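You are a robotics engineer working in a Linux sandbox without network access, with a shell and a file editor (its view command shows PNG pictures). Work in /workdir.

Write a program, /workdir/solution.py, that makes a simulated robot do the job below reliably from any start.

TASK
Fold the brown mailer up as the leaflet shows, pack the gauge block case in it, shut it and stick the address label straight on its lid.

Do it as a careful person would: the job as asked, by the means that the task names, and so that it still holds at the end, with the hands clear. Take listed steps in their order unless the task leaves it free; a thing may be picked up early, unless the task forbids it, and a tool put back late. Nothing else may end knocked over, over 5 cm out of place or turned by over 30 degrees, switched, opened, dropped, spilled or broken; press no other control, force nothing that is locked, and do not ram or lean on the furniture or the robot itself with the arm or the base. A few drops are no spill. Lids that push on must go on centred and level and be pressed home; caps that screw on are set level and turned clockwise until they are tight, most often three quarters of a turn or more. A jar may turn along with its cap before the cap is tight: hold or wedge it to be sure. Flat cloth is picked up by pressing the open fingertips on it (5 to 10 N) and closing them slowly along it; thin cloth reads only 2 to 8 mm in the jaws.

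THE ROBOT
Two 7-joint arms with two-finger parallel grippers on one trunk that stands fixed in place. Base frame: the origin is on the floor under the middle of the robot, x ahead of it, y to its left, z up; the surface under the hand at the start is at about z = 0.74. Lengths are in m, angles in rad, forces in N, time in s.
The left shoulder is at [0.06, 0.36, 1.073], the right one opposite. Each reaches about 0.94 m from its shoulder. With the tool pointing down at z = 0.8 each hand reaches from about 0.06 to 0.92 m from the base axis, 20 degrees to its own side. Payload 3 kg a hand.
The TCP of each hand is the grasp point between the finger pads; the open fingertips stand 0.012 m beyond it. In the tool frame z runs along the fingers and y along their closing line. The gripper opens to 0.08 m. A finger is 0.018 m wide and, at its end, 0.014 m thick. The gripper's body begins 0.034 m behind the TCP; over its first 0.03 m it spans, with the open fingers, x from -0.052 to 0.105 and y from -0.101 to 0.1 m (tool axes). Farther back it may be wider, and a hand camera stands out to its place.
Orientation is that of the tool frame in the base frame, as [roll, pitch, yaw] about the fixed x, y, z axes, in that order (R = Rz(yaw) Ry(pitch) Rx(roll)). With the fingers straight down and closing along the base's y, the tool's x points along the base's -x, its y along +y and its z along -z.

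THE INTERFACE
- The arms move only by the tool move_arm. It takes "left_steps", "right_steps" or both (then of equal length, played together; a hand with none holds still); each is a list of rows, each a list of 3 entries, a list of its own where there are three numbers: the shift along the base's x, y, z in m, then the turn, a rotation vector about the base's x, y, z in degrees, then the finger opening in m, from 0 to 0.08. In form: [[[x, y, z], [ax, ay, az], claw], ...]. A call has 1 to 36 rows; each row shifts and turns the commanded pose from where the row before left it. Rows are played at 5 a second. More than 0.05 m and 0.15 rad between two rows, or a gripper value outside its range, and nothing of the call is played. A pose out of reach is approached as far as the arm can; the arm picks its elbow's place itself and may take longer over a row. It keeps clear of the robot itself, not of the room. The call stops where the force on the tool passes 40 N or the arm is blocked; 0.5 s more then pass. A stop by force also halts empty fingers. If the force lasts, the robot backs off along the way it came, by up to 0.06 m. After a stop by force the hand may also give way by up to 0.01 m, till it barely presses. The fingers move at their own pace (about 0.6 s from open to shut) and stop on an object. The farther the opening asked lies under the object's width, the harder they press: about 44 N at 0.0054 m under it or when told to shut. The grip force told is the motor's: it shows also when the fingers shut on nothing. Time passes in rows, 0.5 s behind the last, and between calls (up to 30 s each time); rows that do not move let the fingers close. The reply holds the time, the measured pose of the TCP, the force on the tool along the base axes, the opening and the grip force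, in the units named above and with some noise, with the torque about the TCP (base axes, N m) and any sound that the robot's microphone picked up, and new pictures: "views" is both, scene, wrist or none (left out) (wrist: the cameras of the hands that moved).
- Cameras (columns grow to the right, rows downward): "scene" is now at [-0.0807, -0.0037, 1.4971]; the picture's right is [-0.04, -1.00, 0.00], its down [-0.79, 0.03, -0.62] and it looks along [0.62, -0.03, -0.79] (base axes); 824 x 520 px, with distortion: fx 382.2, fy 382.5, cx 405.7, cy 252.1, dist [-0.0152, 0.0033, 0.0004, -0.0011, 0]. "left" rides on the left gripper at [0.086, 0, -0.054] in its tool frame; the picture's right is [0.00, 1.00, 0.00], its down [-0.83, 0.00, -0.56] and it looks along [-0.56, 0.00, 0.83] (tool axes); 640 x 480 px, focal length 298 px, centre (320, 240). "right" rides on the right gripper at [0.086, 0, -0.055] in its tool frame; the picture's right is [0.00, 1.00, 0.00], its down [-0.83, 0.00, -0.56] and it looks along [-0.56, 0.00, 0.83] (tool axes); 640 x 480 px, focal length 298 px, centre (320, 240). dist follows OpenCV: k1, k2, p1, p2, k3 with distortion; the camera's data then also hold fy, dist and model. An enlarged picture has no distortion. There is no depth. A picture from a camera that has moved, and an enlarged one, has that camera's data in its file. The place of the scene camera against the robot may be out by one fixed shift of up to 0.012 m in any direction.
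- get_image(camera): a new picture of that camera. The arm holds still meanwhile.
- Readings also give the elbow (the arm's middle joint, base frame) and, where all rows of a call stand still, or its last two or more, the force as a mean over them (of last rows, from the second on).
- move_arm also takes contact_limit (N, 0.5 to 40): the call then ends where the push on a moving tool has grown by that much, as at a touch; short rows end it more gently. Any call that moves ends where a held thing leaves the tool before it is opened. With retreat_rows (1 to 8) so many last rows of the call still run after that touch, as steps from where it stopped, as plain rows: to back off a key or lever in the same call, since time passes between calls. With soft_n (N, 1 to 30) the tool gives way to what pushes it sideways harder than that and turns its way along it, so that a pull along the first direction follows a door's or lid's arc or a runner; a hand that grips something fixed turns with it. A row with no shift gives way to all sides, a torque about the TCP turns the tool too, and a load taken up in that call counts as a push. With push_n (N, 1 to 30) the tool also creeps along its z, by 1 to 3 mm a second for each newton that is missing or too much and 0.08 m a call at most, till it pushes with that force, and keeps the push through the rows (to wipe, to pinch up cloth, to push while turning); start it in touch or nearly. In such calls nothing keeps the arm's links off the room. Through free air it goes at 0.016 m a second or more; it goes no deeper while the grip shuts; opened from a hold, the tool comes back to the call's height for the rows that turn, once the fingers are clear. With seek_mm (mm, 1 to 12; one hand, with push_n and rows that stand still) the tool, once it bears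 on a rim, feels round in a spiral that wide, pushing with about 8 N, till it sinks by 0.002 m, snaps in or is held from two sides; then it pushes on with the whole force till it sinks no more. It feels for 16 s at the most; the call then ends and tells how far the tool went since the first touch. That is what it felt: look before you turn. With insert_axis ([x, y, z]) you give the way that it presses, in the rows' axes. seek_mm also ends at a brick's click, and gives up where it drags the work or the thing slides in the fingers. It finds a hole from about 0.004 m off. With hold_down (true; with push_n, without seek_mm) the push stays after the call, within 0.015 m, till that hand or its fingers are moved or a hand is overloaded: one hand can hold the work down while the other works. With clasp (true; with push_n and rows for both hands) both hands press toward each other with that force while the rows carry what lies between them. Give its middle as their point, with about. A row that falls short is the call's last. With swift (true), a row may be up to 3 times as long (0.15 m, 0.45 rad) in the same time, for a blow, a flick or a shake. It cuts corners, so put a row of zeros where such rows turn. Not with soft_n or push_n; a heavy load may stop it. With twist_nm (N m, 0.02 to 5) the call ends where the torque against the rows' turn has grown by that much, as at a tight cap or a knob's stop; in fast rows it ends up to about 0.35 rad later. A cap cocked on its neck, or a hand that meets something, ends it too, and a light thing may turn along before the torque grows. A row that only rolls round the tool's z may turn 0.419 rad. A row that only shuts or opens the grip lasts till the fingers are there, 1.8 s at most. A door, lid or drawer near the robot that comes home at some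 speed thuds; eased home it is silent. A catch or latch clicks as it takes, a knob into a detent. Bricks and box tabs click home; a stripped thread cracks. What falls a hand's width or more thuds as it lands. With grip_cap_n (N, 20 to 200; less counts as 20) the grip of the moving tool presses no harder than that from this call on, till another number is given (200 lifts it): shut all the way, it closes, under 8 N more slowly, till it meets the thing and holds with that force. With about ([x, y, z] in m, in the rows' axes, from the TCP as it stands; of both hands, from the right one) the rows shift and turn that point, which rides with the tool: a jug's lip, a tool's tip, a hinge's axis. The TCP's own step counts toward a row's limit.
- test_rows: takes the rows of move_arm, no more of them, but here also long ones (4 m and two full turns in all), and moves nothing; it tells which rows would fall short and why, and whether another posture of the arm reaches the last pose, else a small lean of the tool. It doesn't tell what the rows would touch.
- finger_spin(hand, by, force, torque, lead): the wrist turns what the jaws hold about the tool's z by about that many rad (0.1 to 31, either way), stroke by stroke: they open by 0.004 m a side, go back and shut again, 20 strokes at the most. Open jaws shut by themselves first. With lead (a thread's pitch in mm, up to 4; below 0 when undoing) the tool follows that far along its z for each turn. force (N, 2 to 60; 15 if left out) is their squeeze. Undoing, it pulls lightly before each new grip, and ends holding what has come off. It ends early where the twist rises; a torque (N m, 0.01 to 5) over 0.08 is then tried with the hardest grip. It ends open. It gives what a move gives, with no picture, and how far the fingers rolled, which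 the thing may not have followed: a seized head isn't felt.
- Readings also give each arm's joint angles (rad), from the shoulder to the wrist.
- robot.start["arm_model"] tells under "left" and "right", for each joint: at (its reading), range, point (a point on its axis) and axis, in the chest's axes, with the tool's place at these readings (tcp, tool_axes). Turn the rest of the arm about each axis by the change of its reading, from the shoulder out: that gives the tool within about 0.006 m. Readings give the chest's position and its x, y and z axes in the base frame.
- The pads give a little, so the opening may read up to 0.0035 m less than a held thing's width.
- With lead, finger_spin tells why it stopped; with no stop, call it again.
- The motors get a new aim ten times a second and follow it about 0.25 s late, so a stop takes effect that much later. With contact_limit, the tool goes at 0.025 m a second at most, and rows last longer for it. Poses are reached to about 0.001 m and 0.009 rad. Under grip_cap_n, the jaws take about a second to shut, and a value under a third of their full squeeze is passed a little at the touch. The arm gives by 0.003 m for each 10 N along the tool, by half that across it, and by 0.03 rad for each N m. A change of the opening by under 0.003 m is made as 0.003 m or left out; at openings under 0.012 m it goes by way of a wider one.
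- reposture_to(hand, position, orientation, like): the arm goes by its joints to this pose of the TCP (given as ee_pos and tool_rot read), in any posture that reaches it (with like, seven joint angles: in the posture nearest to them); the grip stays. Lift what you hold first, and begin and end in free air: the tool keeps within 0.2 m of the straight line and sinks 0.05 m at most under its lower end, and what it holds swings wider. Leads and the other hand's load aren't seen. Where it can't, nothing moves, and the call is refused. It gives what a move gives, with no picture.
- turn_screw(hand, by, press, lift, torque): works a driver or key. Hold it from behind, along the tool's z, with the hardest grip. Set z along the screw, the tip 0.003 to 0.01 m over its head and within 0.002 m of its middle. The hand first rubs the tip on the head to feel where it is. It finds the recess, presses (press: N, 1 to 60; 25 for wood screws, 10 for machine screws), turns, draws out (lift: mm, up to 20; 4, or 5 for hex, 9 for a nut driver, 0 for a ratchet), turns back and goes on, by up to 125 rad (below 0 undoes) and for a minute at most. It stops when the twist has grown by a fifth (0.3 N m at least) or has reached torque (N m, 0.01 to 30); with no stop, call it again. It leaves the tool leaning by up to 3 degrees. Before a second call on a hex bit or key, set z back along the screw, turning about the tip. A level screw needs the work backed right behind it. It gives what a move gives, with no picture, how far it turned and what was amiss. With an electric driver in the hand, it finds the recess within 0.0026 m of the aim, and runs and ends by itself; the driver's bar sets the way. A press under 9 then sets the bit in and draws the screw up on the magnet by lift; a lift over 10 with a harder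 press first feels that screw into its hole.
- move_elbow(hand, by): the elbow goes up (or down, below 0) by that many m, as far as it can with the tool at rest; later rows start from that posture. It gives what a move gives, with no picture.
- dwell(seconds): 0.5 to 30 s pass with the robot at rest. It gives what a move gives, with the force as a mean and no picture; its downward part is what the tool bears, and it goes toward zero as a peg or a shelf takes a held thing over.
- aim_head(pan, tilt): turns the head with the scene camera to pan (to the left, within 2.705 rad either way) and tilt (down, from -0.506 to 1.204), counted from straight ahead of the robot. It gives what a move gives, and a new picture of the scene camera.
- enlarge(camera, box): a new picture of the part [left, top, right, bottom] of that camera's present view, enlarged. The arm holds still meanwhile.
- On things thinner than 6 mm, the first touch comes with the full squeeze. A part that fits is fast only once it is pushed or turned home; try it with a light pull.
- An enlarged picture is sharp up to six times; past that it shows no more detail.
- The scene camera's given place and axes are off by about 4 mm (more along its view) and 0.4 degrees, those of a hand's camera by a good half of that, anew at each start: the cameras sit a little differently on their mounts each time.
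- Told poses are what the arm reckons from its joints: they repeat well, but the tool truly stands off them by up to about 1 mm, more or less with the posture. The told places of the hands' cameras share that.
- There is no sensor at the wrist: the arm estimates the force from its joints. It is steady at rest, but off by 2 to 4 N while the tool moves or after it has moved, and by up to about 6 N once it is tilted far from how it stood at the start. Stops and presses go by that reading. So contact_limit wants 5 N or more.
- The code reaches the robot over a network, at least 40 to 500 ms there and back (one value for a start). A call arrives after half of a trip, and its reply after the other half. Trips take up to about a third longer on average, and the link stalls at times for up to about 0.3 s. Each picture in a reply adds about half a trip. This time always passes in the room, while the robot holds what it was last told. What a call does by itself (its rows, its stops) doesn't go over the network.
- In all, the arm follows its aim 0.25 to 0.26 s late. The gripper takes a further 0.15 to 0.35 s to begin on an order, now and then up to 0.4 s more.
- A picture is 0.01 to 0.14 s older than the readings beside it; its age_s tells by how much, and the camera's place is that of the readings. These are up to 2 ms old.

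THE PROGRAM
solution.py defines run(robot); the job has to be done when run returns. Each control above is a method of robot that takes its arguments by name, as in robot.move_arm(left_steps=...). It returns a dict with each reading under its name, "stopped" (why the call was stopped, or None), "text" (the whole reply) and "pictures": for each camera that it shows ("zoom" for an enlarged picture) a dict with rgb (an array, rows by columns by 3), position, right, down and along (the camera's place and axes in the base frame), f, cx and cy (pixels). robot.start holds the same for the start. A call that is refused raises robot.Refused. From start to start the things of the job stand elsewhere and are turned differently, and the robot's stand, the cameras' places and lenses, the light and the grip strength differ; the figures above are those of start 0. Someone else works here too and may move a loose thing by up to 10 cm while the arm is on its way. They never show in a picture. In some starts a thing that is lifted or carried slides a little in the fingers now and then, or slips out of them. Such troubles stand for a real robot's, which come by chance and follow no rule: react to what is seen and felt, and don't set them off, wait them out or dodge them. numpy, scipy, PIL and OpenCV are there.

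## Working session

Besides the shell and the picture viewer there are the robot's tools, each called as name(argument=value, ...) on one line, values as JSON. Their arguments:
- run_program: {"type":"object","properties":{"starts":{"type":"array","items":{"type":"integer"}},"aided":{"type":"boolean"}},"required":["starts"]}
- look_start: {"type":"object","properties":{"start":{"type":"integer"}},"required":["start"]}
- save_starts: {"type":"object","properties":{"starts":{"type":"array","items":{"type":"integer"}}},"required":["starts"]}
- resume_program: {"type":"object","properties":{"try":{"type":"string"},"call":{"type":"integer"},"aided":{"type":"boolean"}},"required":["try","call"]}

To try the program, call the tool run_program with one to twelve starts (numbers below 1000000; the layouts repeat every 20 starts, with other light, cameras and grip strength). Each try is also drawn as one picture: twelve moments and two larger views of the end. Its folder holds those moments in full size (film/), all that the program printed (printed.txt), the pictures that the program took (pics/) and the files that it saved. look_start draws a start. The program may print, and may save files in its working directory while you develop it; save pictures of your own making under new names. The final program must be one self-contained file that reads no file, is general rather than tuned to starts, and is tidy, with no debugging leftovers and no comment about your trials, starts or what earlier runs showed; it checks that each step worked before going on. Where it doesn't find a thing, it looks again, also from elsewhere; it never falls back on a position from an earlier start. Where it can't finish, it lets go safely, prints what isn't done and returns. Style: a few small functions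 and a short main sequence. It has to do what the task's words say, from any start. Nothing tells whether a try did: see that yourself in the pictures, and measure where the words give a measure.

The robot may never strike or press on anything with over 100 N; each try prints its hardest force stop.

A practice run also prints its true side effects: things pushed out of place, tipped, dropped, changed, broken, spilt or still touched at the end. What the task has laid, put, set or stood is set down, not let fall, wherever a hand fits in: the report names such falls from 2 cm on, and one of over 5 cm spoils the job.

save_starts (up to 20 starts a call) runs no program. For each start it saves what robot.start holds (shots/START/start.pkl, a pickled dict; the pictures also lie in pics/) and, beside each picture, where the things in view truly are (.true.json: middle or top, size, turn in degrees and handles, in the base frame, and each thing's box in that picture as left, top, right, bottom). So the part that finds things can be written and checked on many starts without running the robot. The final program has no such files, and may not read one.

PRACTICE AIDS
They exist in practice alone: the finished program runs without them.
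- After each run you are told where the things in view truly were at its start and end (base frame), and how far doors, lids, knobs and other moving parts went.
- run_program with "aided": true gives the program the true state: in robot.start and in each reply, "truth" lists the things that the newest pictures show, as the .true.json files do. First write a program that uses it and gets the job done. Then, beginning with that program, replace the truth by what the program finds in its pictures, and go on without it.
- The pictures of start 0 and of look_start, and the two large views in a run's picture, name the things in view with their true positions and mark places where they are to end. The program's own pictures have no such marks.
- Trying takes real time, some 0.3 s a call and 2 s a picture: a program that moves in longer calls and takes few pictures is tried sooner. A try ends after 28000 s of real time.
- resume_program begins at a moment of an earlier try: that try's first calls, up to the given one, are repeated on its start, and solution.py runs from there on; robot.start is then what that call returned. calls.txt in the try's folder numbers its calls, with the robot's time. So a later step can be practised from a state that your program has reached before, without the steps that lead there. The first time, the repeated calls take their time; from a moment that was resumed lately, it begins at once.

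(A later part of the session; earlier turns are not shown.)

run_program(starts=[247,248,249,250,251,253,257,259,261,263], aided=false)

```text
start 247: the program ran to its end; ended at 1333 s after 749 calls; force stops 1, the hardest at 40 N; side effects: none; picture: runs/117_start247/film.png
truly, at the start (base frame, m): brown mailer middle [0.562, -0.181, 0.741], turned -77.0 degrees; gauge block case middle [0.733, -0.318, 0.752], turned 11.0 degrees; brown mailer inside top [0.565, -0.18, 0.743], turned -77.0 degrees; address label middle [0.686, 0.148, 0.815], turned -104.0 degrees; label feeder middle [0.728, 0.137, 0.777], turned -104.0 degrees; square plug gauge middle [0.524, -0.507, 0.786], turned -90.0 degrees; small round plug gauge middle [0.58, -0.507, 0.786], turned -90.0 degrees; triangle plug gauge middle [0.636, -0.507, 0.786], turned -90.0 degrees; brown mailer left inner wall middle [0.525, -0.017, 0.741], turned to 0.0 degrees (shut 90.0, open 0.0); brown mailer left wall top middle [0.531, -0.044, 0.741], turned to 0.0 degrees (shut 90.0, open 0.0); brown mailer right inner wall middle [0.599, -0.345, 0.741], turned to 0.0 degrees (shut 90.0, open 0.0); brown mailer left back ear middle [0.612, -0.059, 0.741], turned to 0.0 degrees (shut 90.0, open 0.0); large round plug gauge middle [0.692, -0.507, 0.786], turned -90.0 degrees; brown mailer right front ear middle [0.511, -0.303, 0.741], turned to -0.0 degrees (shut 90.0, open 0.0); brown mailer right wall top middle [0.593, -0.318, 0.741], turned to 0.0 degrees (shut 90.0, open 0.0); gauge holder middle [0.608, -0.507, 0.748], turned -90.0 degrees
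truly, at the end (base frame, m): brown mailer middle [0.471, -0.007, 0.741], turned -76.0 degrees; address label middle [0.466, -0.029, 0.789], turned -77.0 degrees; square plug gauge middle [0.524, -0.507, 0.786], turned -90.0 degrees; small round plug gauge middle [0.58, -0.507, 0.786], turned -90.0 degrees; triangle plug gauge middle [0.636, -0.507, 0.786], turned -90.0 degrees; gauge holder middle [0.608, -0.507, 0.748], turned -90.0 degrees; large round plug gauge middle [0.692, -0.507, 0.786], turned -90.0 degrees; valve block middle [0.598, -0.662, 0.753], turned -90.0 degrees
truly, parts that move: brown mailer left inner wall turns from 90 (shut) to 0 (open) degrees: 0 at the start, 0 to 121 on the way, 93.6 at the end; brown mailer left wall top turns from 90 (shut) to 0 (open) degrees: 0 at the start, -0.6 to 87.5 on the way, 85.5 at the end; brown mailer right inner wall turns from 90 (shut) to 0 (open) degrees: 0 at the start, 0 to 108.5 on the way, 91.2 at the end; brown mailer left back ear turns from 90 (shut) to 0 (open) degrees: 0 at the start, -26.7 to 150.6 on the way, 89.5 at the end; brown mailer right front ear turns from 90 (shut) to 0 (open) degrees: -0 at the start, -39.2 to 151.9 on the way, 89.4 at the end; brown mailer right wall top turns from 90 (shut) to 0 (open) degrees: 0 at the start, 0 to 97.9 on the way, 87.9 at the end; brown mailer right outer wall turns from 90 (shut) to 0 (open) degrees: -0 at the start, -0.1 to 90.5 on the way, 89.4 at the end; brown mailer right back ear turns from 90 (shut) to 0 (open) degrees: 0 at the start, -26.7 to 150 on the way, 89.4 at the end
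Trying to press the label down: stopped in row 31 (right hand): the force on the tool passed its limit at 40 N (the readings are from after the stop); the commanded pose is now the measured one
The mailer is folded, packed, shut and labelled.

start 248: the program ran to its end; ended at 1703 s after 1004 calls; force stops 1, the hardest at 40 N; side effects: none; picture: runs/117_start248/film.png
truly, at the start (base frame, m): brown mailer middle [0.374, -0.068, 0.741], turned -80.0 degrees; gauge block case middle [0.532, -0.291, 0.752], turned -147.0 degrees; brown mailer inside top [0.378, -0.068, 0.743], turned -80.0 degrees; address label middle [0.497, 0.179, 0.815], turned -92.0 degrees; label feeder middle [0.54, 0.178, 0.777], turned -92.0 degrees; triangle plug gauge middle [0.486, -0.457, 0.786], turned -90.0 degrees; large round plug gauge middle [0.542, -0.457, 0.786], turned -90.0 degrees; small round plug gauge middle [0.43, -0.457, 0.786], turned -90.0 degrees; brown mailer right inner wall middle [0.402, -0.234, 0.741], turned to 0.0 degrees (shut 90.0, open 0.0); brown mailer right back ear middle [0.466, -0.162, 0.741], turned to 0.0 degrees (shut 90.0, open 0.0); brown mailer right wall top middle [0.397, -0.207, 0.741], turned to 0.0 degrees (shut 90.0, open 0.0); brown mailer left lid wing middle [0.51, 0.05, 0.741], turned to 0.0 degrees (shut 90.0, open 0.0); brown mailer right lid wing middle [0.541, -0.136, 0.741], turned to 0.0 degrees (shut 90.0, open 0.0); mailer leaflet middle [0.81, -0.011, 0.873], turned -90.0 degrees; brown mailer right outer wall middle [0.393, -0.18, 0.741], turned to -0.0 degrees (shut 90.0, open 0.0); square plug gauge middle [0.374, -0.457, 0.786], turned -90.0 degrees
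truly, at the end (base frame, m): brown mailer middle [0.48, -0.074, 0.741], turned -64.0 degrees; address label middle [0.492, -0.092, 0.79], turned -63.0 degrees; small round plug gauge middle [0.43, -0.457, 0.786], turned -90.0 degrees; square plug gauge middle [0.374, -0.457, 0.786], turned -90.0 degrees; triangle plug gauge middle [0.486, -0.457, 0.786], turned -90.0 degrees; large round plug gauge middle [0.542, -0.457, 0.786], turned -90.0 degrees; gauge holder middle [0.458, -0.457, 0.748], turned -90.0 degrees; valve block middle [0.448, -0.612, 0.753], turned -90.0 degrees; label feeder middle [0.54, 0.178, 0.777], turned -92.0 degrees; brown mailer right front ear middle [0.49, -0.164, 0.765], turned to 89.4 degrees (shut 90.0, open 0.0); brown mailer right wall top middle [0.517, -0.151, 0.791], turned to 85.7 degrees (shut 90.0, open 0.0); brown mailer right outer wall middle [0.519, -0.154, 0.766], turned to 89.4 degrees (shut 90.0, open 0.0); brown mailer right inner wall middle [0.515, -0.147, 0.767], turned to 93.4 degrees (shut 90.0, open 0.0); brown mailer right lid wing middle [0.514, -0.144, 0.77], turned to 88.8 degrees (shut 90.0, open 0.0)
truly, parts that move: brown mailer right inner wall turns from 90 (shut) to 0 (open) degrees: 0 at the start, 0 to 109.9 on the way, 93.4 at the end; brown mailer right back ear turns from 90 (shut) to 0 (open) degrees: 0 at the start, -33.7 to 150.7 on the way, 89.4 at the end; brown mailer right wall top turns from 90 (shut) to 0 (open) degrees: 0 at the start, 0 to 87.3 on the way, 85.7 at the end; brown mailer left lid wing turns from 90 (shut) to 0 (open) degrees: 0 at the start, 0 to 154.7 on the way, 89.4 at the end; brown mailer right lid wing turns from 90 (shut) to 0 (open) degrees: 0 at the start,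 0 to 151.4 on the way, 88.8 at the end; brown mailer right outer wall turns from 90 (shut) to 0 (open) degrees: -0 at the start, -0.1 to 90.5 on the way, 89.4 at the end; brown mailer right front ear turns from 90 (shut) to 0 (open) degrees: -0 at the start, -28.2 to 154.5 on the way, 89.4 at the end; brown mailer back wall turns from 90 (shut) to 0 (open) degrees: -0 at the start, -0.1 to 149.8 on the way, 91.2 at the end
Trying to fold the right front ear: reposture_to was refused: it found no way there; nothing moved
Trying to roll the right wall: stopped in row 9 (right hand): the force on the tool passed its limit at 40 N (the readings are from after the stop); the commanded pose is now the measured one
The mailer is folded, packed, shut and labelled.

start 249: the program ran to its end; ended at 1288 s after 740 calls; force stops 0; side effects: none; picture: runs/117_start249/film.png
truly, at the start (base frame, m): brown mailer middle [0.529, -0.085, 0.741], turned -100.0 degrees; gauge block case middle [0.665, -0.314, 0.752], turned -58.0 degrees; brown mailer inside top [0.533, -0.085, 0.743], turned -100.0 degrees; address label middle [0.628, 0.197, 0.815], turned -92.0 degrees; brown mailer left inner wall middle [0.56, 0.081, 0.741], turned to 0.0 degrees (shut 90.0, open 0.0); brown mailer left wall top middle [0.555, 0.054, 0.741], turned to 0.0 degrees (shut 90.0, open 0.0); brown mailer left outer wall middle [0.55, 0.027, 0.741], turned to -0.0 degrees (shut 90.0, open 0.0); brown mailer left front ear middle [0.474, 0.035, 0.741], turned to -0.0 degrees (shut 90.0, open 0.0); label feeder middle [0.671, 0.196, 0.777], turned -92.0 degrees; brown mailer left back ear middle [0.623, 0.008, 0.741], turned to 0.0 degrees (shut 90.0, open 0.0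); brown mailer right inner wall middle [0.499, -0.25, 0.741], turned to 0.0 degrees (shut 90.0, open 0.0); brown mailer right wall top middle [0.504, -0.223, 0.741], turned to 0.0 degrees (shut 90.0, open 0.0); brown mailer right front ear middle [0.435, -0.177, 0.741], turned to -0.0 degrees (shut 90.0, open 0.0); brown mailer right outer wall middle [0.509, -0.196, 0.741], turned to -0.0 degrees (shut 90.0, open 0.0); square plug gauge middle [0.524, -0.457, 0.786], turned -90.0 degrees; brown mailer front wall middle [0.454, -0.071, 0.741], turned to 0.0 degrees (shut 90.0, open 0.0)
truly, at the end (base frame, m): brown mailer middle [0.507, -0.05, 0.741], turned -87.0 degrees; address label middle [0.506, -0.071, 0.79], turned -87.0 degrees; square plug gauge middle [0.524, -0.457, 0.786], turned -90.0 degrees; small round plug gauge middle [0.58, -0.457, 0.786], turned -90.0 degrees; triangle plug gauge middle [0.636, -0.457, 0.786], turned -90.0 degrees; gauge holder middle [0.608, -0.457, 0.748], turned -90.0 degrees; valve block middle [0.598, -0.612, 0.753], turned -90.0 degrees; large round plug gauge middle [0.692, -0.457, 0.786], turned -90.0 degrees; brown mailer right wall top middle [0.511, -0.135, 0.791], turned to 85.8 degrees (shut 90.0, open 0.0); brown mailer right front ear middle [0.481, -0.136, 0.765], turned to 89.4 degrees (shut 90.0, open 0.0)
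truly, parts that move: brown mailer left inner wall turns from 90 (shut) to 0 (open) degrees: 0 at the start, 0 to 130 on the way, 93.9 at the end; brown mailer left wall top turns from 90 (shut) to 0 (open) degrees: 0 at the start, -0.7 to 87.2 on the way, 85.3 at the end; brown mailer left outer wall turns from 90 (shut) to 0 (open) degrees: -0 at the start, -0.1 to 90.6 on the way, 89.4 at the end; brown mailer left front ear turns from 90 (shut) to 0 (open) degrees: -0 at the start, -40.1 to 150.1 on the way, 89.4 at the end; brown mailer left back ear turns from 90 (shut) to 0 (open) degrees: 0 at the start, -27.8 to 151.2 on the way, 89.5 at the end; brown mailer right inner wall turns from 90 (shut) to 0 (open) degrees: 0 at the start, 0 to 135 on the way, 93.4 at the end; brown mailer right wall top turns from 90 (shut) to 0 (open) degrees: 0 at the start, 0 to 88.5 on the way, 85.8 at the end; brown mailer right front ear turns from 90 (shut) to 0 (open) degrees: -0 at the start, -40.1 to 153.5 on the way, 89.4 at the end
The mailer is folded, packed, shut and labelled.

start 250: the program ran to its end; ended at 1961 s after 1000 calls; force stops 2, the hardest at 40 N; side effects: parcel label is still touched; picture: runs/117_start250/film.png
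truly, at the start (base frame, m): brown mailer middle [0.404, 0.087, 0.741], turned -114.0 degrees; gauge block case middle [0.518, -0.189, 0.752], turned 150.0 degrees; brown mailer inside top [0.408, 0.086, 0.743], turned -114.0 degrees; address label middle [0.54, 0.242, 0.815], turned -74.0 degrees; large round plug gauge middle [0.542, -0.357, 0.786], turned -90.0 degrees; triangle plug gauge middle [0.486, -0.357, 0.786], turned -90.0 degrees; label feeder middle [0.581, 0.255, 0.777], turned -74.0 degrees; small round plug gauge middle [0.43, -0.357, 0.786], turned -90.0 degrees; brown mailer left inner wall middle [0.472, 0.241, 0.741], turned to 0.0 degrees (shut 90.0, open 0.0); brown mailer left wall top middle [0.461, 0.216, 0.741], turned to 0.0 degrees (shut 90.0, open 0.0); brown mailer right lid wing middle [0.507, -0.061, 0.741], turned to 0.0 degrees (shut 90.0, open 0.0); gauge holder middle [0.458, -0.357, 0.748], turned -90.0 degrees; mailer leaflet middle [0.82, -0.052, 0.873], turned -94.0 degrees; brown mailer left outer wall middle [0.45, 0.191, 0.741], turned to -0.0 degrees (shut 90.0, open 0.0); square plug gauge middle [0.374, -0.357, 0.786], turned -90.0 degrees; brown mailer left front ear middle [0.378, 0.216, 0.741], turned to -0.0 degrees (shut 90.0, open 0.0)
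truly, at the end (base frame, m): brown mailer middle [0.359, 0.06, 0.741], turned -66.0 degrees; address label middle [0.4, 0.465, 1.001], turned -90.0 degrees; small round plug gauge middle [0.43, -0.357, 0.786], turned -90.0 degrees; square plug gauge middle [0.374, -0.357, 0.786], turned -90.0 degrees; triangle plug gauge middle [0.486, -0.357, 0.786], turned -90.0 degrees; valve block middle [0.448, -0.512, 0.753], turned -90.0 degrees; large round plug gauge middle [0.542, -0.357, 0.786], turned -90.0 degrees; gauge holder middle [0.458, -0.357, 0.748], turned -90.0 degrees; label feeder middle [0.581, 0.255, 0.777], turned -74.0 degrees; brown mailer left wall top middle [0.324, 0.138, 0.791], turned to 85.8 degrees (shut 90.0, open 0.0); brown mailer left outer wall middle [0.323, 0.141, 0.766], turned to 89.4 degrees (shut 90.0, open 0.0); brown mailer left inner wall middle [0.326, 0.135, 0.767], turned to 93.3 degrees (shut 90.0, open 0.0); brown mailer left lid wing middle [0.328, 0.13, 0.771], turned to 91.0 degrees (shut 90.0, open 0.0)
truly, parts that move: brown mailer left inner wall turns from 90 (shut) to 0 (open) degrees: 0 at the start, 0 to 129 on the way, 93.3 at the end; brown mailer left wall top turns from 90 (shut) to 0 (open) degrees: 0 at the start, -0.6 to 87.7 on the way, 85.8 at the end; brown mailer right lid wing turns from 90 (shut) to 0 (open) degrees: 0 at the start, 0 to 155.5 on the way, 91.5 at the end; brown mailer left outer wall turns from 90 (shut) to 0 (open) degrees: -0 at the start, -0 to 90.6 on the way, 89.4 at the end; brown mailer left front ear turns from 90 (shut) to 0 (open) degrees: -0 at the start, -34.1 to 151.5 on the way, 89.4 at the end; brown mailer tuck flap turns from 90 (shut) to 0 (open) degrees: -0 at the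 start, -0 to 110.9 on the way, 88.3 at the end; brown mailer right back ear turns from 90 (shut) to 0 (open) degrees: 0 at the start, -28 to 151.4 on the way, 89.4 at the end; brown mailer lid turns from 90 (shut) to 0 (open) degrees: -0 at the start, -1.6 to 91.2 on the way, 91.2 at the end
Trying to raise the front wall: stopped in row 6 (right hand): the force on the tool passed its limit at 40 N (the readings are from after the stop); the commanded pose is now the measured one
Trying to roll the left wall: reposture_to was refused: it found no way there; nothing moved
Trying to stick the label on: stopped in row 3 (left hand): the force on the tool passed its limit at 40 N (the readings are from after the stop); the commanded pose is now the measured one
Trying to stick the label on: reposture_to was refused: it found no way there; nothing moved
Trying to stick the label on: reposture_to was refused: it found no way there; nothing moved
Trying to stick the label on: reposture_to was refused: it found no way there; nothing moved
Trying to stick the label on: reposture_to was refused: it found no way there; nothing moved
Stopping, because every try to stick the label on failed. Not done: stick the label on, press the label down.

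start 251: the program ran to its end; ended at 1473 s after 864 calls; force stops 1, the hardest at 40 N; side effects: none; picture: runs/117_start251/film.png
truly, at the start (base frame, m): brown mailer middle [0.491, -0.011, 0.741], turned 74.0 degrees; gauge block case middle [0.521, -0.216, 0.752], turned 39.0 degrees; brown mailer inside top [0.487, -0.01, 0.743], turned 74.0 degrees; address label middle [0.581, 0.273, 0.815], turned -62.0 degrees; label feeder middle [0.619, 0.294, 0.777], turned -62.0 degrees; brown mailer right inner wall middle [0.538, 0.15, 0.741], turned to 0.0 degrees (shut 90.0, open 0.0); large round plug gauge middle [0.592, -0.357, 0.786], turned -90.0 degrees; brown mailer right wall top middle [0.531, 0.124, 0.741], turned to 0.0 degrees (shut 90.0, open 0.0); triangle plug gauge middle [0.536, -0.357, 0.786], turned -90.0 degrees; brown mailer left front ear middle [0.533, -0.136, 0.741], turned to -0.0 degrees (shut 90.0, open 0.0); small round plug gauge middle [0.48, -0.357, 0.786], turned -90.0 degrees; brown mailer right outer wall middle [0.523, 0.097, 0.741], turned to -0.0 degrees (shut 90.0, open 0.0); brown mailer left wall top middle [0.451, -0.146, 0.741], turned to 0.0 degrees (shut 90.0, open 0.0); brown mailer left inner wall middle [0.443, -0.173, 0.741], turned to 0.0 degrees (shut 90.0, open 0.0); brown mailer left outer wall middle [0.459, -0.12, 0.741], turned to -0.0 degrees (shut 90.0, open 0.0); brown mailer right front ear middle [0.594, 0.07, 0.741], turned to -0.0 degrees (shut 90.0, open 0.0)
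truly, at the end (base frame, m): brown mailer middle [0.459, 0.044, 0.741], turned -78.0 degrees; address label middle [0.463, 0.025, 0.79], turned -78.0 degrees; square plug gauge middle [0.424, -0.357, 0.786], turned -90.0 degrees; small round plug gauge middle [0.48, -0.357, 0.786], turned -90.0 degrees; valve block middle [0.498, -0.512, 0.753], turned -90.0 degrees; triangle plug gauge middle [0.536, -0.357, 0.786], turned -90.0 degrees; gauge holder middle [0.508, -0.357, 0.748], turned -90.0 degrees; large round plug gauge middle [0.592, -0.357, 0.786], turned -90.0 degrees; label feeder middle [0.619, 0.294, 0.777], turned -62.0 degrees; brown mailer left wall top middle [0.441, 0.127, 0.791], turned to 85.2 degrees (shut 90.0, open 0.0); brown mailer left outer wall middle [0.44, 0.13, 0.766], turned to 89.4 degrees (shut 90.0, open 0.0)
truly, parts that move: brown mailer right inner wall turns from 90 (shut) to 0 (open) degrees: 0 at the start, 0 to 121 on the way, 92.5 at the end; brown mailer right wall top turns from 90 (shut) to 0 (open) degrees: 0 at the start, 0 to 88.4 on the way, 86.7 at the end; brown mailer left front ear turns from 90 (shut) to 0 (open) degrees: -0 at the start, -37.4 to 150.6 on the way, 89.4 at the end; brown mailer right outer wall turns from 90 (shut) to 0 (open) degrees: -0 at the start, -0.1 to 90.6 on the way, 89.4 at the end; brown mailer left wall top turns from 90 (shut) to 0 (open) degrees: 0 at the start, -0.6 to 87 on the way, 85.2 at the end; brown mailer left inner wall turns from 90 (shut) to 0 (open) degrees: 0 at the start, 0 to 127.5 on the way, 93.9 at the end; brown mailer left outer wall turns from 90 (shut) to 0 (open) degrees: -0 at the start, -0.1 to 90.6 on the way, 89.4 at the end; brown mailer right front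 ear turns from 90 (shut) to 0 (open) degrees: -0 at the start, -37.4 to 152.9 on the way, 89.4 at the end
Trying to press the label down: stopped in row 27 (right hand): the force on the tool passed its limit at 40 N (the readings are from after the stop); the commanded pose is now the measured one
The mailer is folded, packed, shut and labelled.

start 253: the program ran to its end; ended at 520 s after 303 calls; force stops 0; side effects: none; picture: runs/117_start253/film.png
truly, at the start (base frame, m): brown mailer middle [0.394, 0.046, 0.741], turned -91.0 degrees; gauge block case middle [0.594, -0.193, 0.752], turned -79.0 degrees; brown mailer inside top [0.398, 0.046, 0.743], turned -91.0 degrees; address label middle [0.494, 0.316, 0.815], turned -90.0 degrees; large round plug gauge middle [0.542, -0.307, 0.786], turned -90.0 degrees; triangle plug gauge middle [0.486, -0.307, 0.786], turned -90.0 degrees; small round plug gauge middle [0.43, -0.307, 0.786], turned -90.0 degrees; brown mailer right lid wing middle [0.545, -0.052, 0.741], turned to 0.0 degrees (shut 90.0, open 0.0); brown mailer right back ear middle [0.467, -0.063, 0.741], turned to 0.0 degrees (shut 90.0, open 0.0); gauge holder middle [0.458, -0.307, 0.748], turned -90.0 degrees; square plug gauge middle [0.374, -0.307, 0.786], turned -90.0 degrees; brown mailer right inner wall middle [0.39, -0.122, 0.741], turned to 0.0 degrees (shut 90.0, open 0.0); label feeder middle [0.537, 0.316, 0.777], turned -90.0 degrees; brown mailer right wall top middle [0.39, -0.094, 0.741], turned to 0.0 degrees (shut 90.0, open 0.0); brown mailer right outer wall middle [0.391, -0.067, 0.741], turned to -0.0 degrees (shut 90.0, open 0.0); brown mailer lid middle [0.546, 0.042, 0.741], turned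 to -0.0 degrees (shut 90.0, open 0.0)
truly, at the end (base frame, m): brown mailer middle [0.435, 0.061, 0.75], turned -110.0 degrees; gauge block case middle [0.594, -0.193, 0.752], turned -79.0 degrees; brown mailer inside top [0.439, 0.06, 0.751], turned -110.0 degrees; address label middle [0.494, 0.316, 0.815], turned -90.0 degrees; valve block middle [0.448, -0.462, 0.753], turned -90.0 degrees; small round plug gauge middle [0.43, -0.307, 0.786], turned -90.0 degrees; square plug gauge middle [0.374, -0.307, 0.786], turned -90.0 degrees; triangle plug gauge middle [0.486, -0.307, 0.786], turned -90.0 degrees; large round plug gauge middle [0.542, -0.307, 0.786], turned -90.0 degrees; label feeder middle [0.537, 0.316, 0.777], turned -90.0 degrees; gauge holder middle [0.458, -0.307, 0.748], turned -90.0 degrees; brown mailer left front ear middle [0.418, 0.181, 0.782], turned to -17.1 degrees (shut 90.0, open 0.0); brown mailer left inner wall middle [0.492, 0.219, 0.751], turned to -0.0 degrees (shut 90.0, open 0.0); brown mailer left wall top middle [0.483, 0.193, 0.751], turned to -0.0 degrees (shut 90.0, open 0.0); brown mailer left outer wall middle [0.474, 0.167, 0.75], turned to 0.8 degrees (shut 90.0, open 0.0)
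truly, parts that move: brown mailer right lid wing turns from 90 (shut) to 0 (open) degrees: 0 at the start, 0 to 0.6 on the way, 0.6 at the end; brown mailer right back ear turns from 90 (shut) to 0 (open) degrees: 0 at the start, 0 to 0.9 on the way, 0.7 at the end; brown mailer right inner wall turns from 90 (shut) to 0 (open) degrees: 0 at the start, 0 to 0 on the way, -0 at the end; brown mailer right wall top turns from 90 (shut) to 0 (open) degrees: 0 at the start, 0 to 0 on the way, -0 at the end; brown mailer right outer wall turns from 90 (shut) to 0 (open) degrees: -0 at the start, -0 to 4.3 on the way, 0.8 at the end; brown mailer lid turns from 90 (shut) to 0 (open) degrees: -0 at the start, -4.8 to 2.5 on the way, -2 at the end; brown mailer left inner wall turns from 90 (shut) to 0 (open) degrees: 0 at the start, 0 to 0 on the way, -0 at the end; brown mailer left wall top turns from 90 (shut) to 0 (open) degrees: 0 at the start, 0 to 0 on the way, -0 at the end
Stopping, because every try to raise the back wall failed. Not done: raise the back wall, crease the back wall, fold the right back ear, fold the right front ear, fold the left back ear, fold the left front ear, roll the left wall, roll the right wall, fold the right wing, fold the left wing, pack the case, centre the case, fold the tuck flap, shut the lid, stick the label on, press the label down.

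start 257: the program ran to its end; ended at 1406 s after 756 calls; force stops 0; side effects: none; picture: runs/117_start257/film.png
truly, at the start (base frame, m): brown mailer middle [0.42, -0.059, 0.741], turned -81.0 degrees; gauge block case middle [0.6, -0.234, 0.752], turned 111.0 degrees; brown mailer inside top [0.424, -0.058, 0.743], turned -81.0 degrees; address label middle [0.492, 0.256, 0.815], turned -119.0 degrees; triangle plug gauge middle [0.536, -0.407, 0.786], turned -90.0 degrees; small round plug gauge middle [0.48, -0.407, 0.786], turned -90.0 degrees; large round plug gauge middle [0.592, -0.407, 0.786], turned -90.0 degrees; square plug gauge middle [0.424, -0.407, 0.786], turned -90.0 degrees; brown mailer right inner wall middle [0.445, -0.225, 0.741], turned to 0.0 degrees (shut 90.0, open 0.0); brown mailer right wall top middle [0.441, -0.198, 0.741], turned to 0.0 degrees (shut 90.0, open 0.0); brown mailer right back ear middle [0.511, -0.154, 0.741], turned to 0.0 degrees (shut 90.0, open 0.0); gauge holder middle [0.508, -0.407, 0.748], turned -90.0 degrees; brown mailer right outer wall middle [0.437, -0.171, 0.741], turned to -0.0 degrees (shut 90.0, open 0.0); label feeder middle [0.53, 0.236, 0.777], turned -119.0 degrees; brown mailer right lid wing middle [0.586, -0.129, 0.741], turned to 0.0 degrees (shut 90.0, open 0.0); brown mailer right front ear middle [0.361, -0.177, 0.741], turned to -0.0 degrees (shut 90.0, open 0.0)
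truly, at the end (base frame, m): brown mailer middle [0.481, 0.011, 0.741], turned -83.0 degrees; address label middle [0.481, -0.01, 0.79], turned -83.0 degrees; square plug gauge middle [0.424, -0.407, 0.786], turned -90.0 degrees; small round plug gauge middle [0.48, -0.407, 0.786], turned -90.0 degrees; triangle plug gauge middle [0.536, -0.407, 0.786], turned -90.0 degrees; valve block middle [0.498, -0.562, 0.753], turned -90.0 degrees; gauge holder middle [0.508, -0.407, 0.748], turned -90.0 degrees; large round plug gauge middle [0.592, -0.407, 0.786], turned -90.0 degrees; label feeder middle [0.53, 0.236, 0.777], turned -119.0 degrees
truly, parts that move: brown mailer right inner wall turns from 90 (shut) to 0 (open) degrees: 0 at the start, 0 to 107.1 on the way, 90.9 at the end; brown mailer right wall top turns from 90 (shut) to 0 (open) degrees: 0 at the start, 0 to 92.3 on the way, 88.2 at the end; brown mailer right back ear turns from 90 (shut) to 0 (open) degrees: 0 at the start, -27.8 to 151.3 on the way, 89.4 at the end; brown mailer right outer wall turns from 90 (shut) to 0 (open) degrees: -0 at the start, -0.1 to 90.5 on the way, 89.4 at the end; brown mailer right lid wing turns from 90 (shut) to 0 (open) degrees: 0 at the start, 0 to 153.4 on the way, 90 at the end; brown mailer right front ear turns from 90 (shut) to 0 (open) degrees: -0 at the start, -42.1 to 151.3 on the way, 89.4 at the end; brown mailer back wall turns from 90 (shut) to 0 (open) degrees: -0 at the start, -0 to 148.2 on the way, 91.2 at the end; brown mailer front wall turns from 90 (shut) to 0 (open) degrees: 0 at the start, 0 to 150.1 on the way, 89.4 at the end
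The mailer is folded, packed, shut and labelled.

start 259: the program ran to its end; ended at 1651 s after 789 calls; force stops 1, the hardest at 40 N; side effects: none; picture: runs/117_start259/film.png
truly, at the start (base frame, m): brown mailer middle [0.547, 0.027, 0.741], turned -100.0 degrees; gauge block case middle [0.643, -0.216, 0.752], turned -71.0 degrees; brown mailer inside top [0.551, 0.027, 0.743], turned -100.0 degrees; address label middle [0.662, 0.23, 0.815], turned -68.0 degrees; label feeder middle [0.702, 0.246, 0.777], turned -68.0 degrees; square plug gauge middle [0.524, -0.357, 0.786], turned -90.0 degrees; brown mailer left inner wall middle [0.577, 0.193, 0.741], turned to 0.0 degrees (shut 90.0, open 0.0); small round plug gauge middle [0.58, -0.357, 0.786], turned -90.0 degrees; brown mailer left wall top middle [0.572, 0.166, 0.741], turned to 0.0 degrees (shut 90.0, open 0.0); brown mailer right inner wall middle [0.517, -0.138, 0.741], turned to 0.0 degrees (shut 90.0, open 0.0); brown mailer right wall top middle [0.522, -0.111, 0.741], turned to 0.0 degrees (shut 90.0, open 0.0); brown mailer left outer wall middle [0.567, 0.139, 0.741], turned to -0.0 degrees (shut 90.0, open 0.0); brown mailer right outer wall middle [0.527, -0.084, 0.741], turned to -0.0 degrees (shut 90.0, open 0.0); triangle plug gauge middle [0.636, -0.357, 0.786], turned -90.0 degrees; brown mailer right front ear middle [0.453, -0.065, 0.741], turned to -0.0 degrees (shut 90.0, open 0.0); brown mailer left front ear middle [0.492, 0.147, 0.741], turned to -0.0 degrees (shut 90.0, open 0.0)
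truly, at the end (base frame, m): brown mailer middle [0.48, 0.026, 0.741], turned -93.0 degrees; address label middle [0.478, 0.006, 0.79], turned -93.0 degrees; square plug gauge middle [0.524, -0.357, 0.786], turned -90.0 degrees; small round plug gauge middle [0.58, -0.357, 0.786], turned -90.0 degrees; valve block middle [0.598, -0.512, 0.753], turned -90.0 degrees; triangle plug gauge middle [0.636, -0.357, 0.786], turned -90.0 degrees; gauge holder middle [0.608, -0.357, 0.748], turned -90.0 degrees; large round plug gauge middle [0.692, -0.357, 0.786], turned -90.0 degrees
truly, parts that move: brown mailer left inner wall turns from 90 (shut) to 0 (open) degrees: 0 at the start, 0 to 131.6 on the way, 92.5 at the end; brown mailer left wall top turns from 90 (shut) to 0 (open) degrees: 0 at the start, -0.6 to 88.9 on the way, 86.6 at the end; brown mailer right inner wall turns from 90 (shut) to 0 (open) degrees: 0 at the start, 0 to 140.8 on the way, 92.9 at the end; brown mailer right wall top turns from 90 (shut) to 0 (open) degrees: 0 at the start, 0 to 88.5 on the way, 86.3 at the end; brown mailer left outer wall turns from 90 (shut) to 0 (open) degrees: -0 at the start, -0 to 90.6 on the way, 89.4 at the end; brown mailer right outer wall turns from 90 (shut) to 0 (open) degrees: -0 at the start, -0.1 to 90.7 on the way, 89.4 at the end; brown mailer right front ear turns from 90 (shut) to 0 (open) degrees: -0 at the start, -39.3 to 154.3 on the way, 89.4 at the end; brown mailer left front ear turns from 90 (shut) to 0 (open) degrees: -0 at the start, -39.3 to 153.6 on the way, 89.4 at the end
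Trying to press the label down: stopped in row 31 (right hand): the force on the tool passed its limit at 40 N (the readings are from after the stop); the commanded pose is now the measured one
The mailer is folded, packed, shut and labelled.

start 261: the program ran to its end; ended at 1805 s after 868 calls; force stops 0; side effects: none; picture: runs/117_start261/film.png
truly, at the start (base frame, m): brown mailer middle [0.543, -0.071, 0.741], turned -87.0 degrees; gauge block case middle [0.679, -0.288, 0.752], turned -70.0 degrees; brown mailer inside top [0.547, -0.071, 0.743], turned -87.0 degrees; address label middle [0.659, 0.144, 0.815], turned -92.0 degrees; brown mailer right front ear middle [0.474, -0.183, 0.741], turned to -0.0 degrees (shut 90.0, open 0.0); brown mailer right inner wall middle [0.553, -0.239, 0.741], turned to 0.0 degrees (shut 90.0, open 0.0); brown mailer right wall top middle [0.551, -0.212, 0.741], turned to 0.0 degrees (shut 90.0, open 0.0); brown mailer right outer wall middle [0.55, -0.184, 0.741], turned to -0.0 degrees (shut 90.0, open 0.0); brown mailer right back ear middle [0.625, -0.174, 0.741], turned to 0.0 degrees (shut 90.0, open 0.0); brown mailer front wall middle [0.466, -0.076, 0.741], turned to 0.0 degrees (shut 90.0, open 0.0); square plug gauge middle [0.524, -0.457, 0.786], turned -90.0 degrees; small round plug gauge middle [0.58, -0.457, 0.786], turned -90.0 degrees; label feeder middle [0.702, 0.142, 0.777], turned -92.0 degrees; brown mailer back wall middle [0.62, -0.067, 0.741], turned to -0.0 degrees (shut 90.0, open 0.0); triangle plug gauge middle [0.636, -0.457, 0.786], turned -90.0 degrees; brown mailer right lid wing middle [0.702, -0.156, 0.741], turned to 0.0 degrees (shut 90.0, open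 0.0)
truly, at the end (base frame, m): brown mailer middle [0.475, -0.02, 0.741], turned -72.0 degrees; address label middle [0.477, -0.04, 0.79], turned -71.0 degrees; square plug gauge middle [0.524, -0.457, 0.786], turned -90.0 degrees; small round plug gauge middle [0.58, -0.457, 0.786], turned -90.0 degrees; triangle plug gauge middle [0.636, -0.457, 0.786], turned -90.0 degrees; gauge holder middle [0.608, -0.457, 0.748], turned -90.0 degrees; valve block middle [0.598, -0.612, 0.753], turned -90.0 degrees; large round plug gauge middle [0.692, -0.457, 0.786], turned -90.0 degrees
truly, parts that move: brown mailer right front ear turns from 90 (shut) to 0 (open) degrees: -0 at the start, -35.6 to 154.5 on the way, 89.4 at the end; brown mailer right inner wall turns from 90 (shut) to 0 (open) degrees: 0 at the start, 0 to 110.1 on the way, 93.4 at the end; brown mailer right wall top turns from 90 (shut) to 0 (open) degrees: 0 at the start, 0 to 87.1 on the way, 85.7 at the end; brown mailer right outer wall turns from 90 (shut) to 0 (open) degrees: -0 at the start, -0.1 to 90.5 on the way, 89.4 at the end; brown mailer right back ear turns from 90 (shut) to 0 (open) degrees: 0 at the start, -28.1 to 149.9 on the way, 89.4 at the end; brown mailer front wall turns from 90 (shut) to 0 (open) degrees: 0 at the start, 0 to 148.5 on the way, 89.4 at the end; brown mailer back wall turns from 90 (shut) to 0 (open) degrees: -0 at the start, -0 to 148.3 on the way, 91.2 at the end; brown mailer right lid wing turns from 90 (shut) to 0 (open) degrees: 0 at the start, 0 to 153.4 on the way, 90.5 at the end
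Trying to pack the case: stopped in row 5 (right hand): the held thing left the tool; the commanded pose is now the measured one
Trying to pack the case: the case has slid in the fingers
The mailer is folded, packed, shut and labelled.

start 263: the program ran to its end; ended at 1470 s after 757 calls; force stops 0; side effects: none; picture: runs/117_start263/film.png
truly, at the start (base frame, m): brown mailer middle [0.439, 0.055, 0.741], turned -91.0 degrees; gauge block case middle [0.638, -0.16, 0.752], turned 154.0 degrees; brown mailer inside top [0.443, 0.054, 0.743], turned -91.0 degrees; address label middle [0.587, 0.318, 0.815], turned -95.0 degrees; label feeder middle [0.629, 0.314, 0.777], turned -95.0 degrees; brown mailer left lid wing middle [0.594, 0.146, 0.741], turned to 0.0 degrees (shut 90.0, open 0.0); brown mailer left back ear middle [0.516, 0.161, 0.741], turned to 0.0 degrees (shut 90.0, open 0.0); brown mailer left inner wall middle [0.442, 0.223, 0.741], turned to 0.0 degrees (shut 90.0, open 0.0); brown mailer left wall top middle [0.441, 0.195, 0.741], turned to 0.0 degrees (shut 90.0, open 0.0); brown mailer left outer wall middle [0.441, 0.168, 0.741], turned to -0.0 degrees (shut 90.0, open 0.0); brown mailer right inner wall middle [0.435, -0.114, 0.741], turned to 0.0 degrees (shut 90.0, open 0.0); brown mailer right back ear middle [0.512, -0.054, 0.741], turned to 0.0 degrees (shut 90.0, open 0.0); brown mailer right wall top middle [0.436, -0.086, 0.741], turned to 0.0 degrees (shut 90.0, open 0.0); small round plug gauge middle [0.48, -0.357, 0.786], turned -90.0 degrees; brown mailer lid middle [0.591, 0.052, 0.741], turned to -0.0 degrees (shut 90.0, open 0.0); triangle plug gauge middle [0.536, -0.357, 0.786], turned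 -90.0 degrees
truly, at the end (base frame, m): brown mailer middle [0.425, 0.058, 0.741], turned -75.0 degrees; address label middle [0.431, 0.039, 0.79], turned -74.0 degrees; square plug gauge middle [0.424, -0.357, 0.786], turned -90.0 degrees; small round plug gauge middle [0.48, -0.357, 0.786], turned -90.0 degrees; valve block middle [0.498, -0.512, 0.753], turned -90.0 degrees; triangle plug gauge middle [0.536, -0.357, 0.786], turned -90.0 degrees; gauge holder middle [0.508, -0.357, 0.748], turned -90.0 degrees; large round plug gauge middle [0.592, -0.357, 0.786], turned -90.0 degrees; label feeder middle [0.63, 0.314, 0.777], turned -95.0 degrees; brown mailer left wall top middle [0.404, 0.14, 0.791], turned to 82.6 degrees (shut 90.0, open 0.0); brown mailer left outer wall middle [0.403, 0.143, 0.766], turned to 89.5 degrees (shut 90.0, open 0.0); brown mailer left inner wall middle [0.405, 0.136, 0.767], turned to 96.5 degrees (shut 90.0, open 0.0); brown mailer left lid wing middle [0.406, 0.131, 0.77], turned to 92.1 degrees (shut 90.0, open 0.0); brown mailer left front ear middle [0.375, 0.132, 0.765], turned to 89.4 degrees (shut 90.0, open 0.0)
truly, parts that move: brown mailer left lid wing turns from 90 (shut) to 0 (open) degrees: 0 at the start, 0 to 156.6 on the way, 92.1 at the end; brown mailer left back ear turns from 90 (shut) to 0 (open) degrees: 0 at the start, -27.9 to 152 on the way, 89.5 at the end; brown mailer left inner wall turns from 90 (shut) to 0 (open) degrees: 0 at the start, 0 to 131.1 on the way, 96.5 at the end; brown mailer left wall top turns from 90 (shut) to 0 (open) degrees: 0 at the start, -0.7 to 84.9 on the way, 82.6 at the end; brown mailer left outer wall turns from 90 (shut) to 0 (open) degrees: -0 at the start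, -0 to 90.5 on the way, 89.5 at the end; brown mailer right inner wall turns from 90 (shut) to 0 (open) degrees: 0 at the start, 0 to 138.6 on the way, 94.2 at the end; brown mailer right back ear turns from 90 (shut) to 0 (open) degrees: 0 at the start, -27.9 to 151.8 on the way, 89.4 at the end; brown mailer right wall top turns from 90 (shut) to 0 (open) degrees: 0 at the start, 0 to 87 on the way, 84.9 at the end
The mailer is folded, packed, shut and labelled.
```

```bash
cd /workdir; ls src; wc -l src/*.py; cat runs/117_start250/printed.txt | tail -40; echo ------; cat runs/117_start253/printed.txt | tail -40
```

```text
00_head.py
10_model.py
20_arms.py
30_eyes.py
32_fit.py
35_room.py
40_fold.py
45_job.py
50_steps.py
55_place.py
60_pack.py
70_main.py
  124 src/00_head.py
  106 src/10_model.py
  205 src/20_arms.py
  126 src/30_eyes.py
   91 src/32_fit.py
   80 src/35_room.py
  127 src/40_fold.py
  196 src/45_job.py
  218 src/50_steps.py
  165 src/55_place.py
  328 src/60_pack.py
   77 src/70_main.py
 1843 total
Trying to raise the front wall: stopped in row 6 (right hand): the force on the tool passed its limit at 40 N (the readings are from after the stop); the commanded pose is now the measured one
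Trying to roll the left wall: reposture_to was refused: it found no way there; nothing moved
Trying to stick the label on: stopped in row 3 (left hand): the force on the tool passed its limit at 40 N (the readings are from after the stop); the commanded pose is now the measured one
Trying to stick the label on: reposture_to was refused: it found no way there; nothing moved
Trying to stick the label on: reposture_to was refused: it found no way there; nothing moved
Trying to stick the label on: reposture_to was refused: it found no way there; nothing moved
Trying to stick the label on: reposture_to was refused: it found no way there; nothing moved
Stopping, because every try to stick the label on failed. Not done: stick the label on, press the label down.
------
Stopping, because every try to raise the back wall failed. Not done: raise the back wall, crease the back wall, fold the right back ear, fold the right front ear, fold the left back ear, fold the left front ear, roll the left wall, roll the right wall, fold the right wing, fold the left wing, pack the case, centre the case, fold the tuck flap, shut the lid, stick the label on, press the label down.
```

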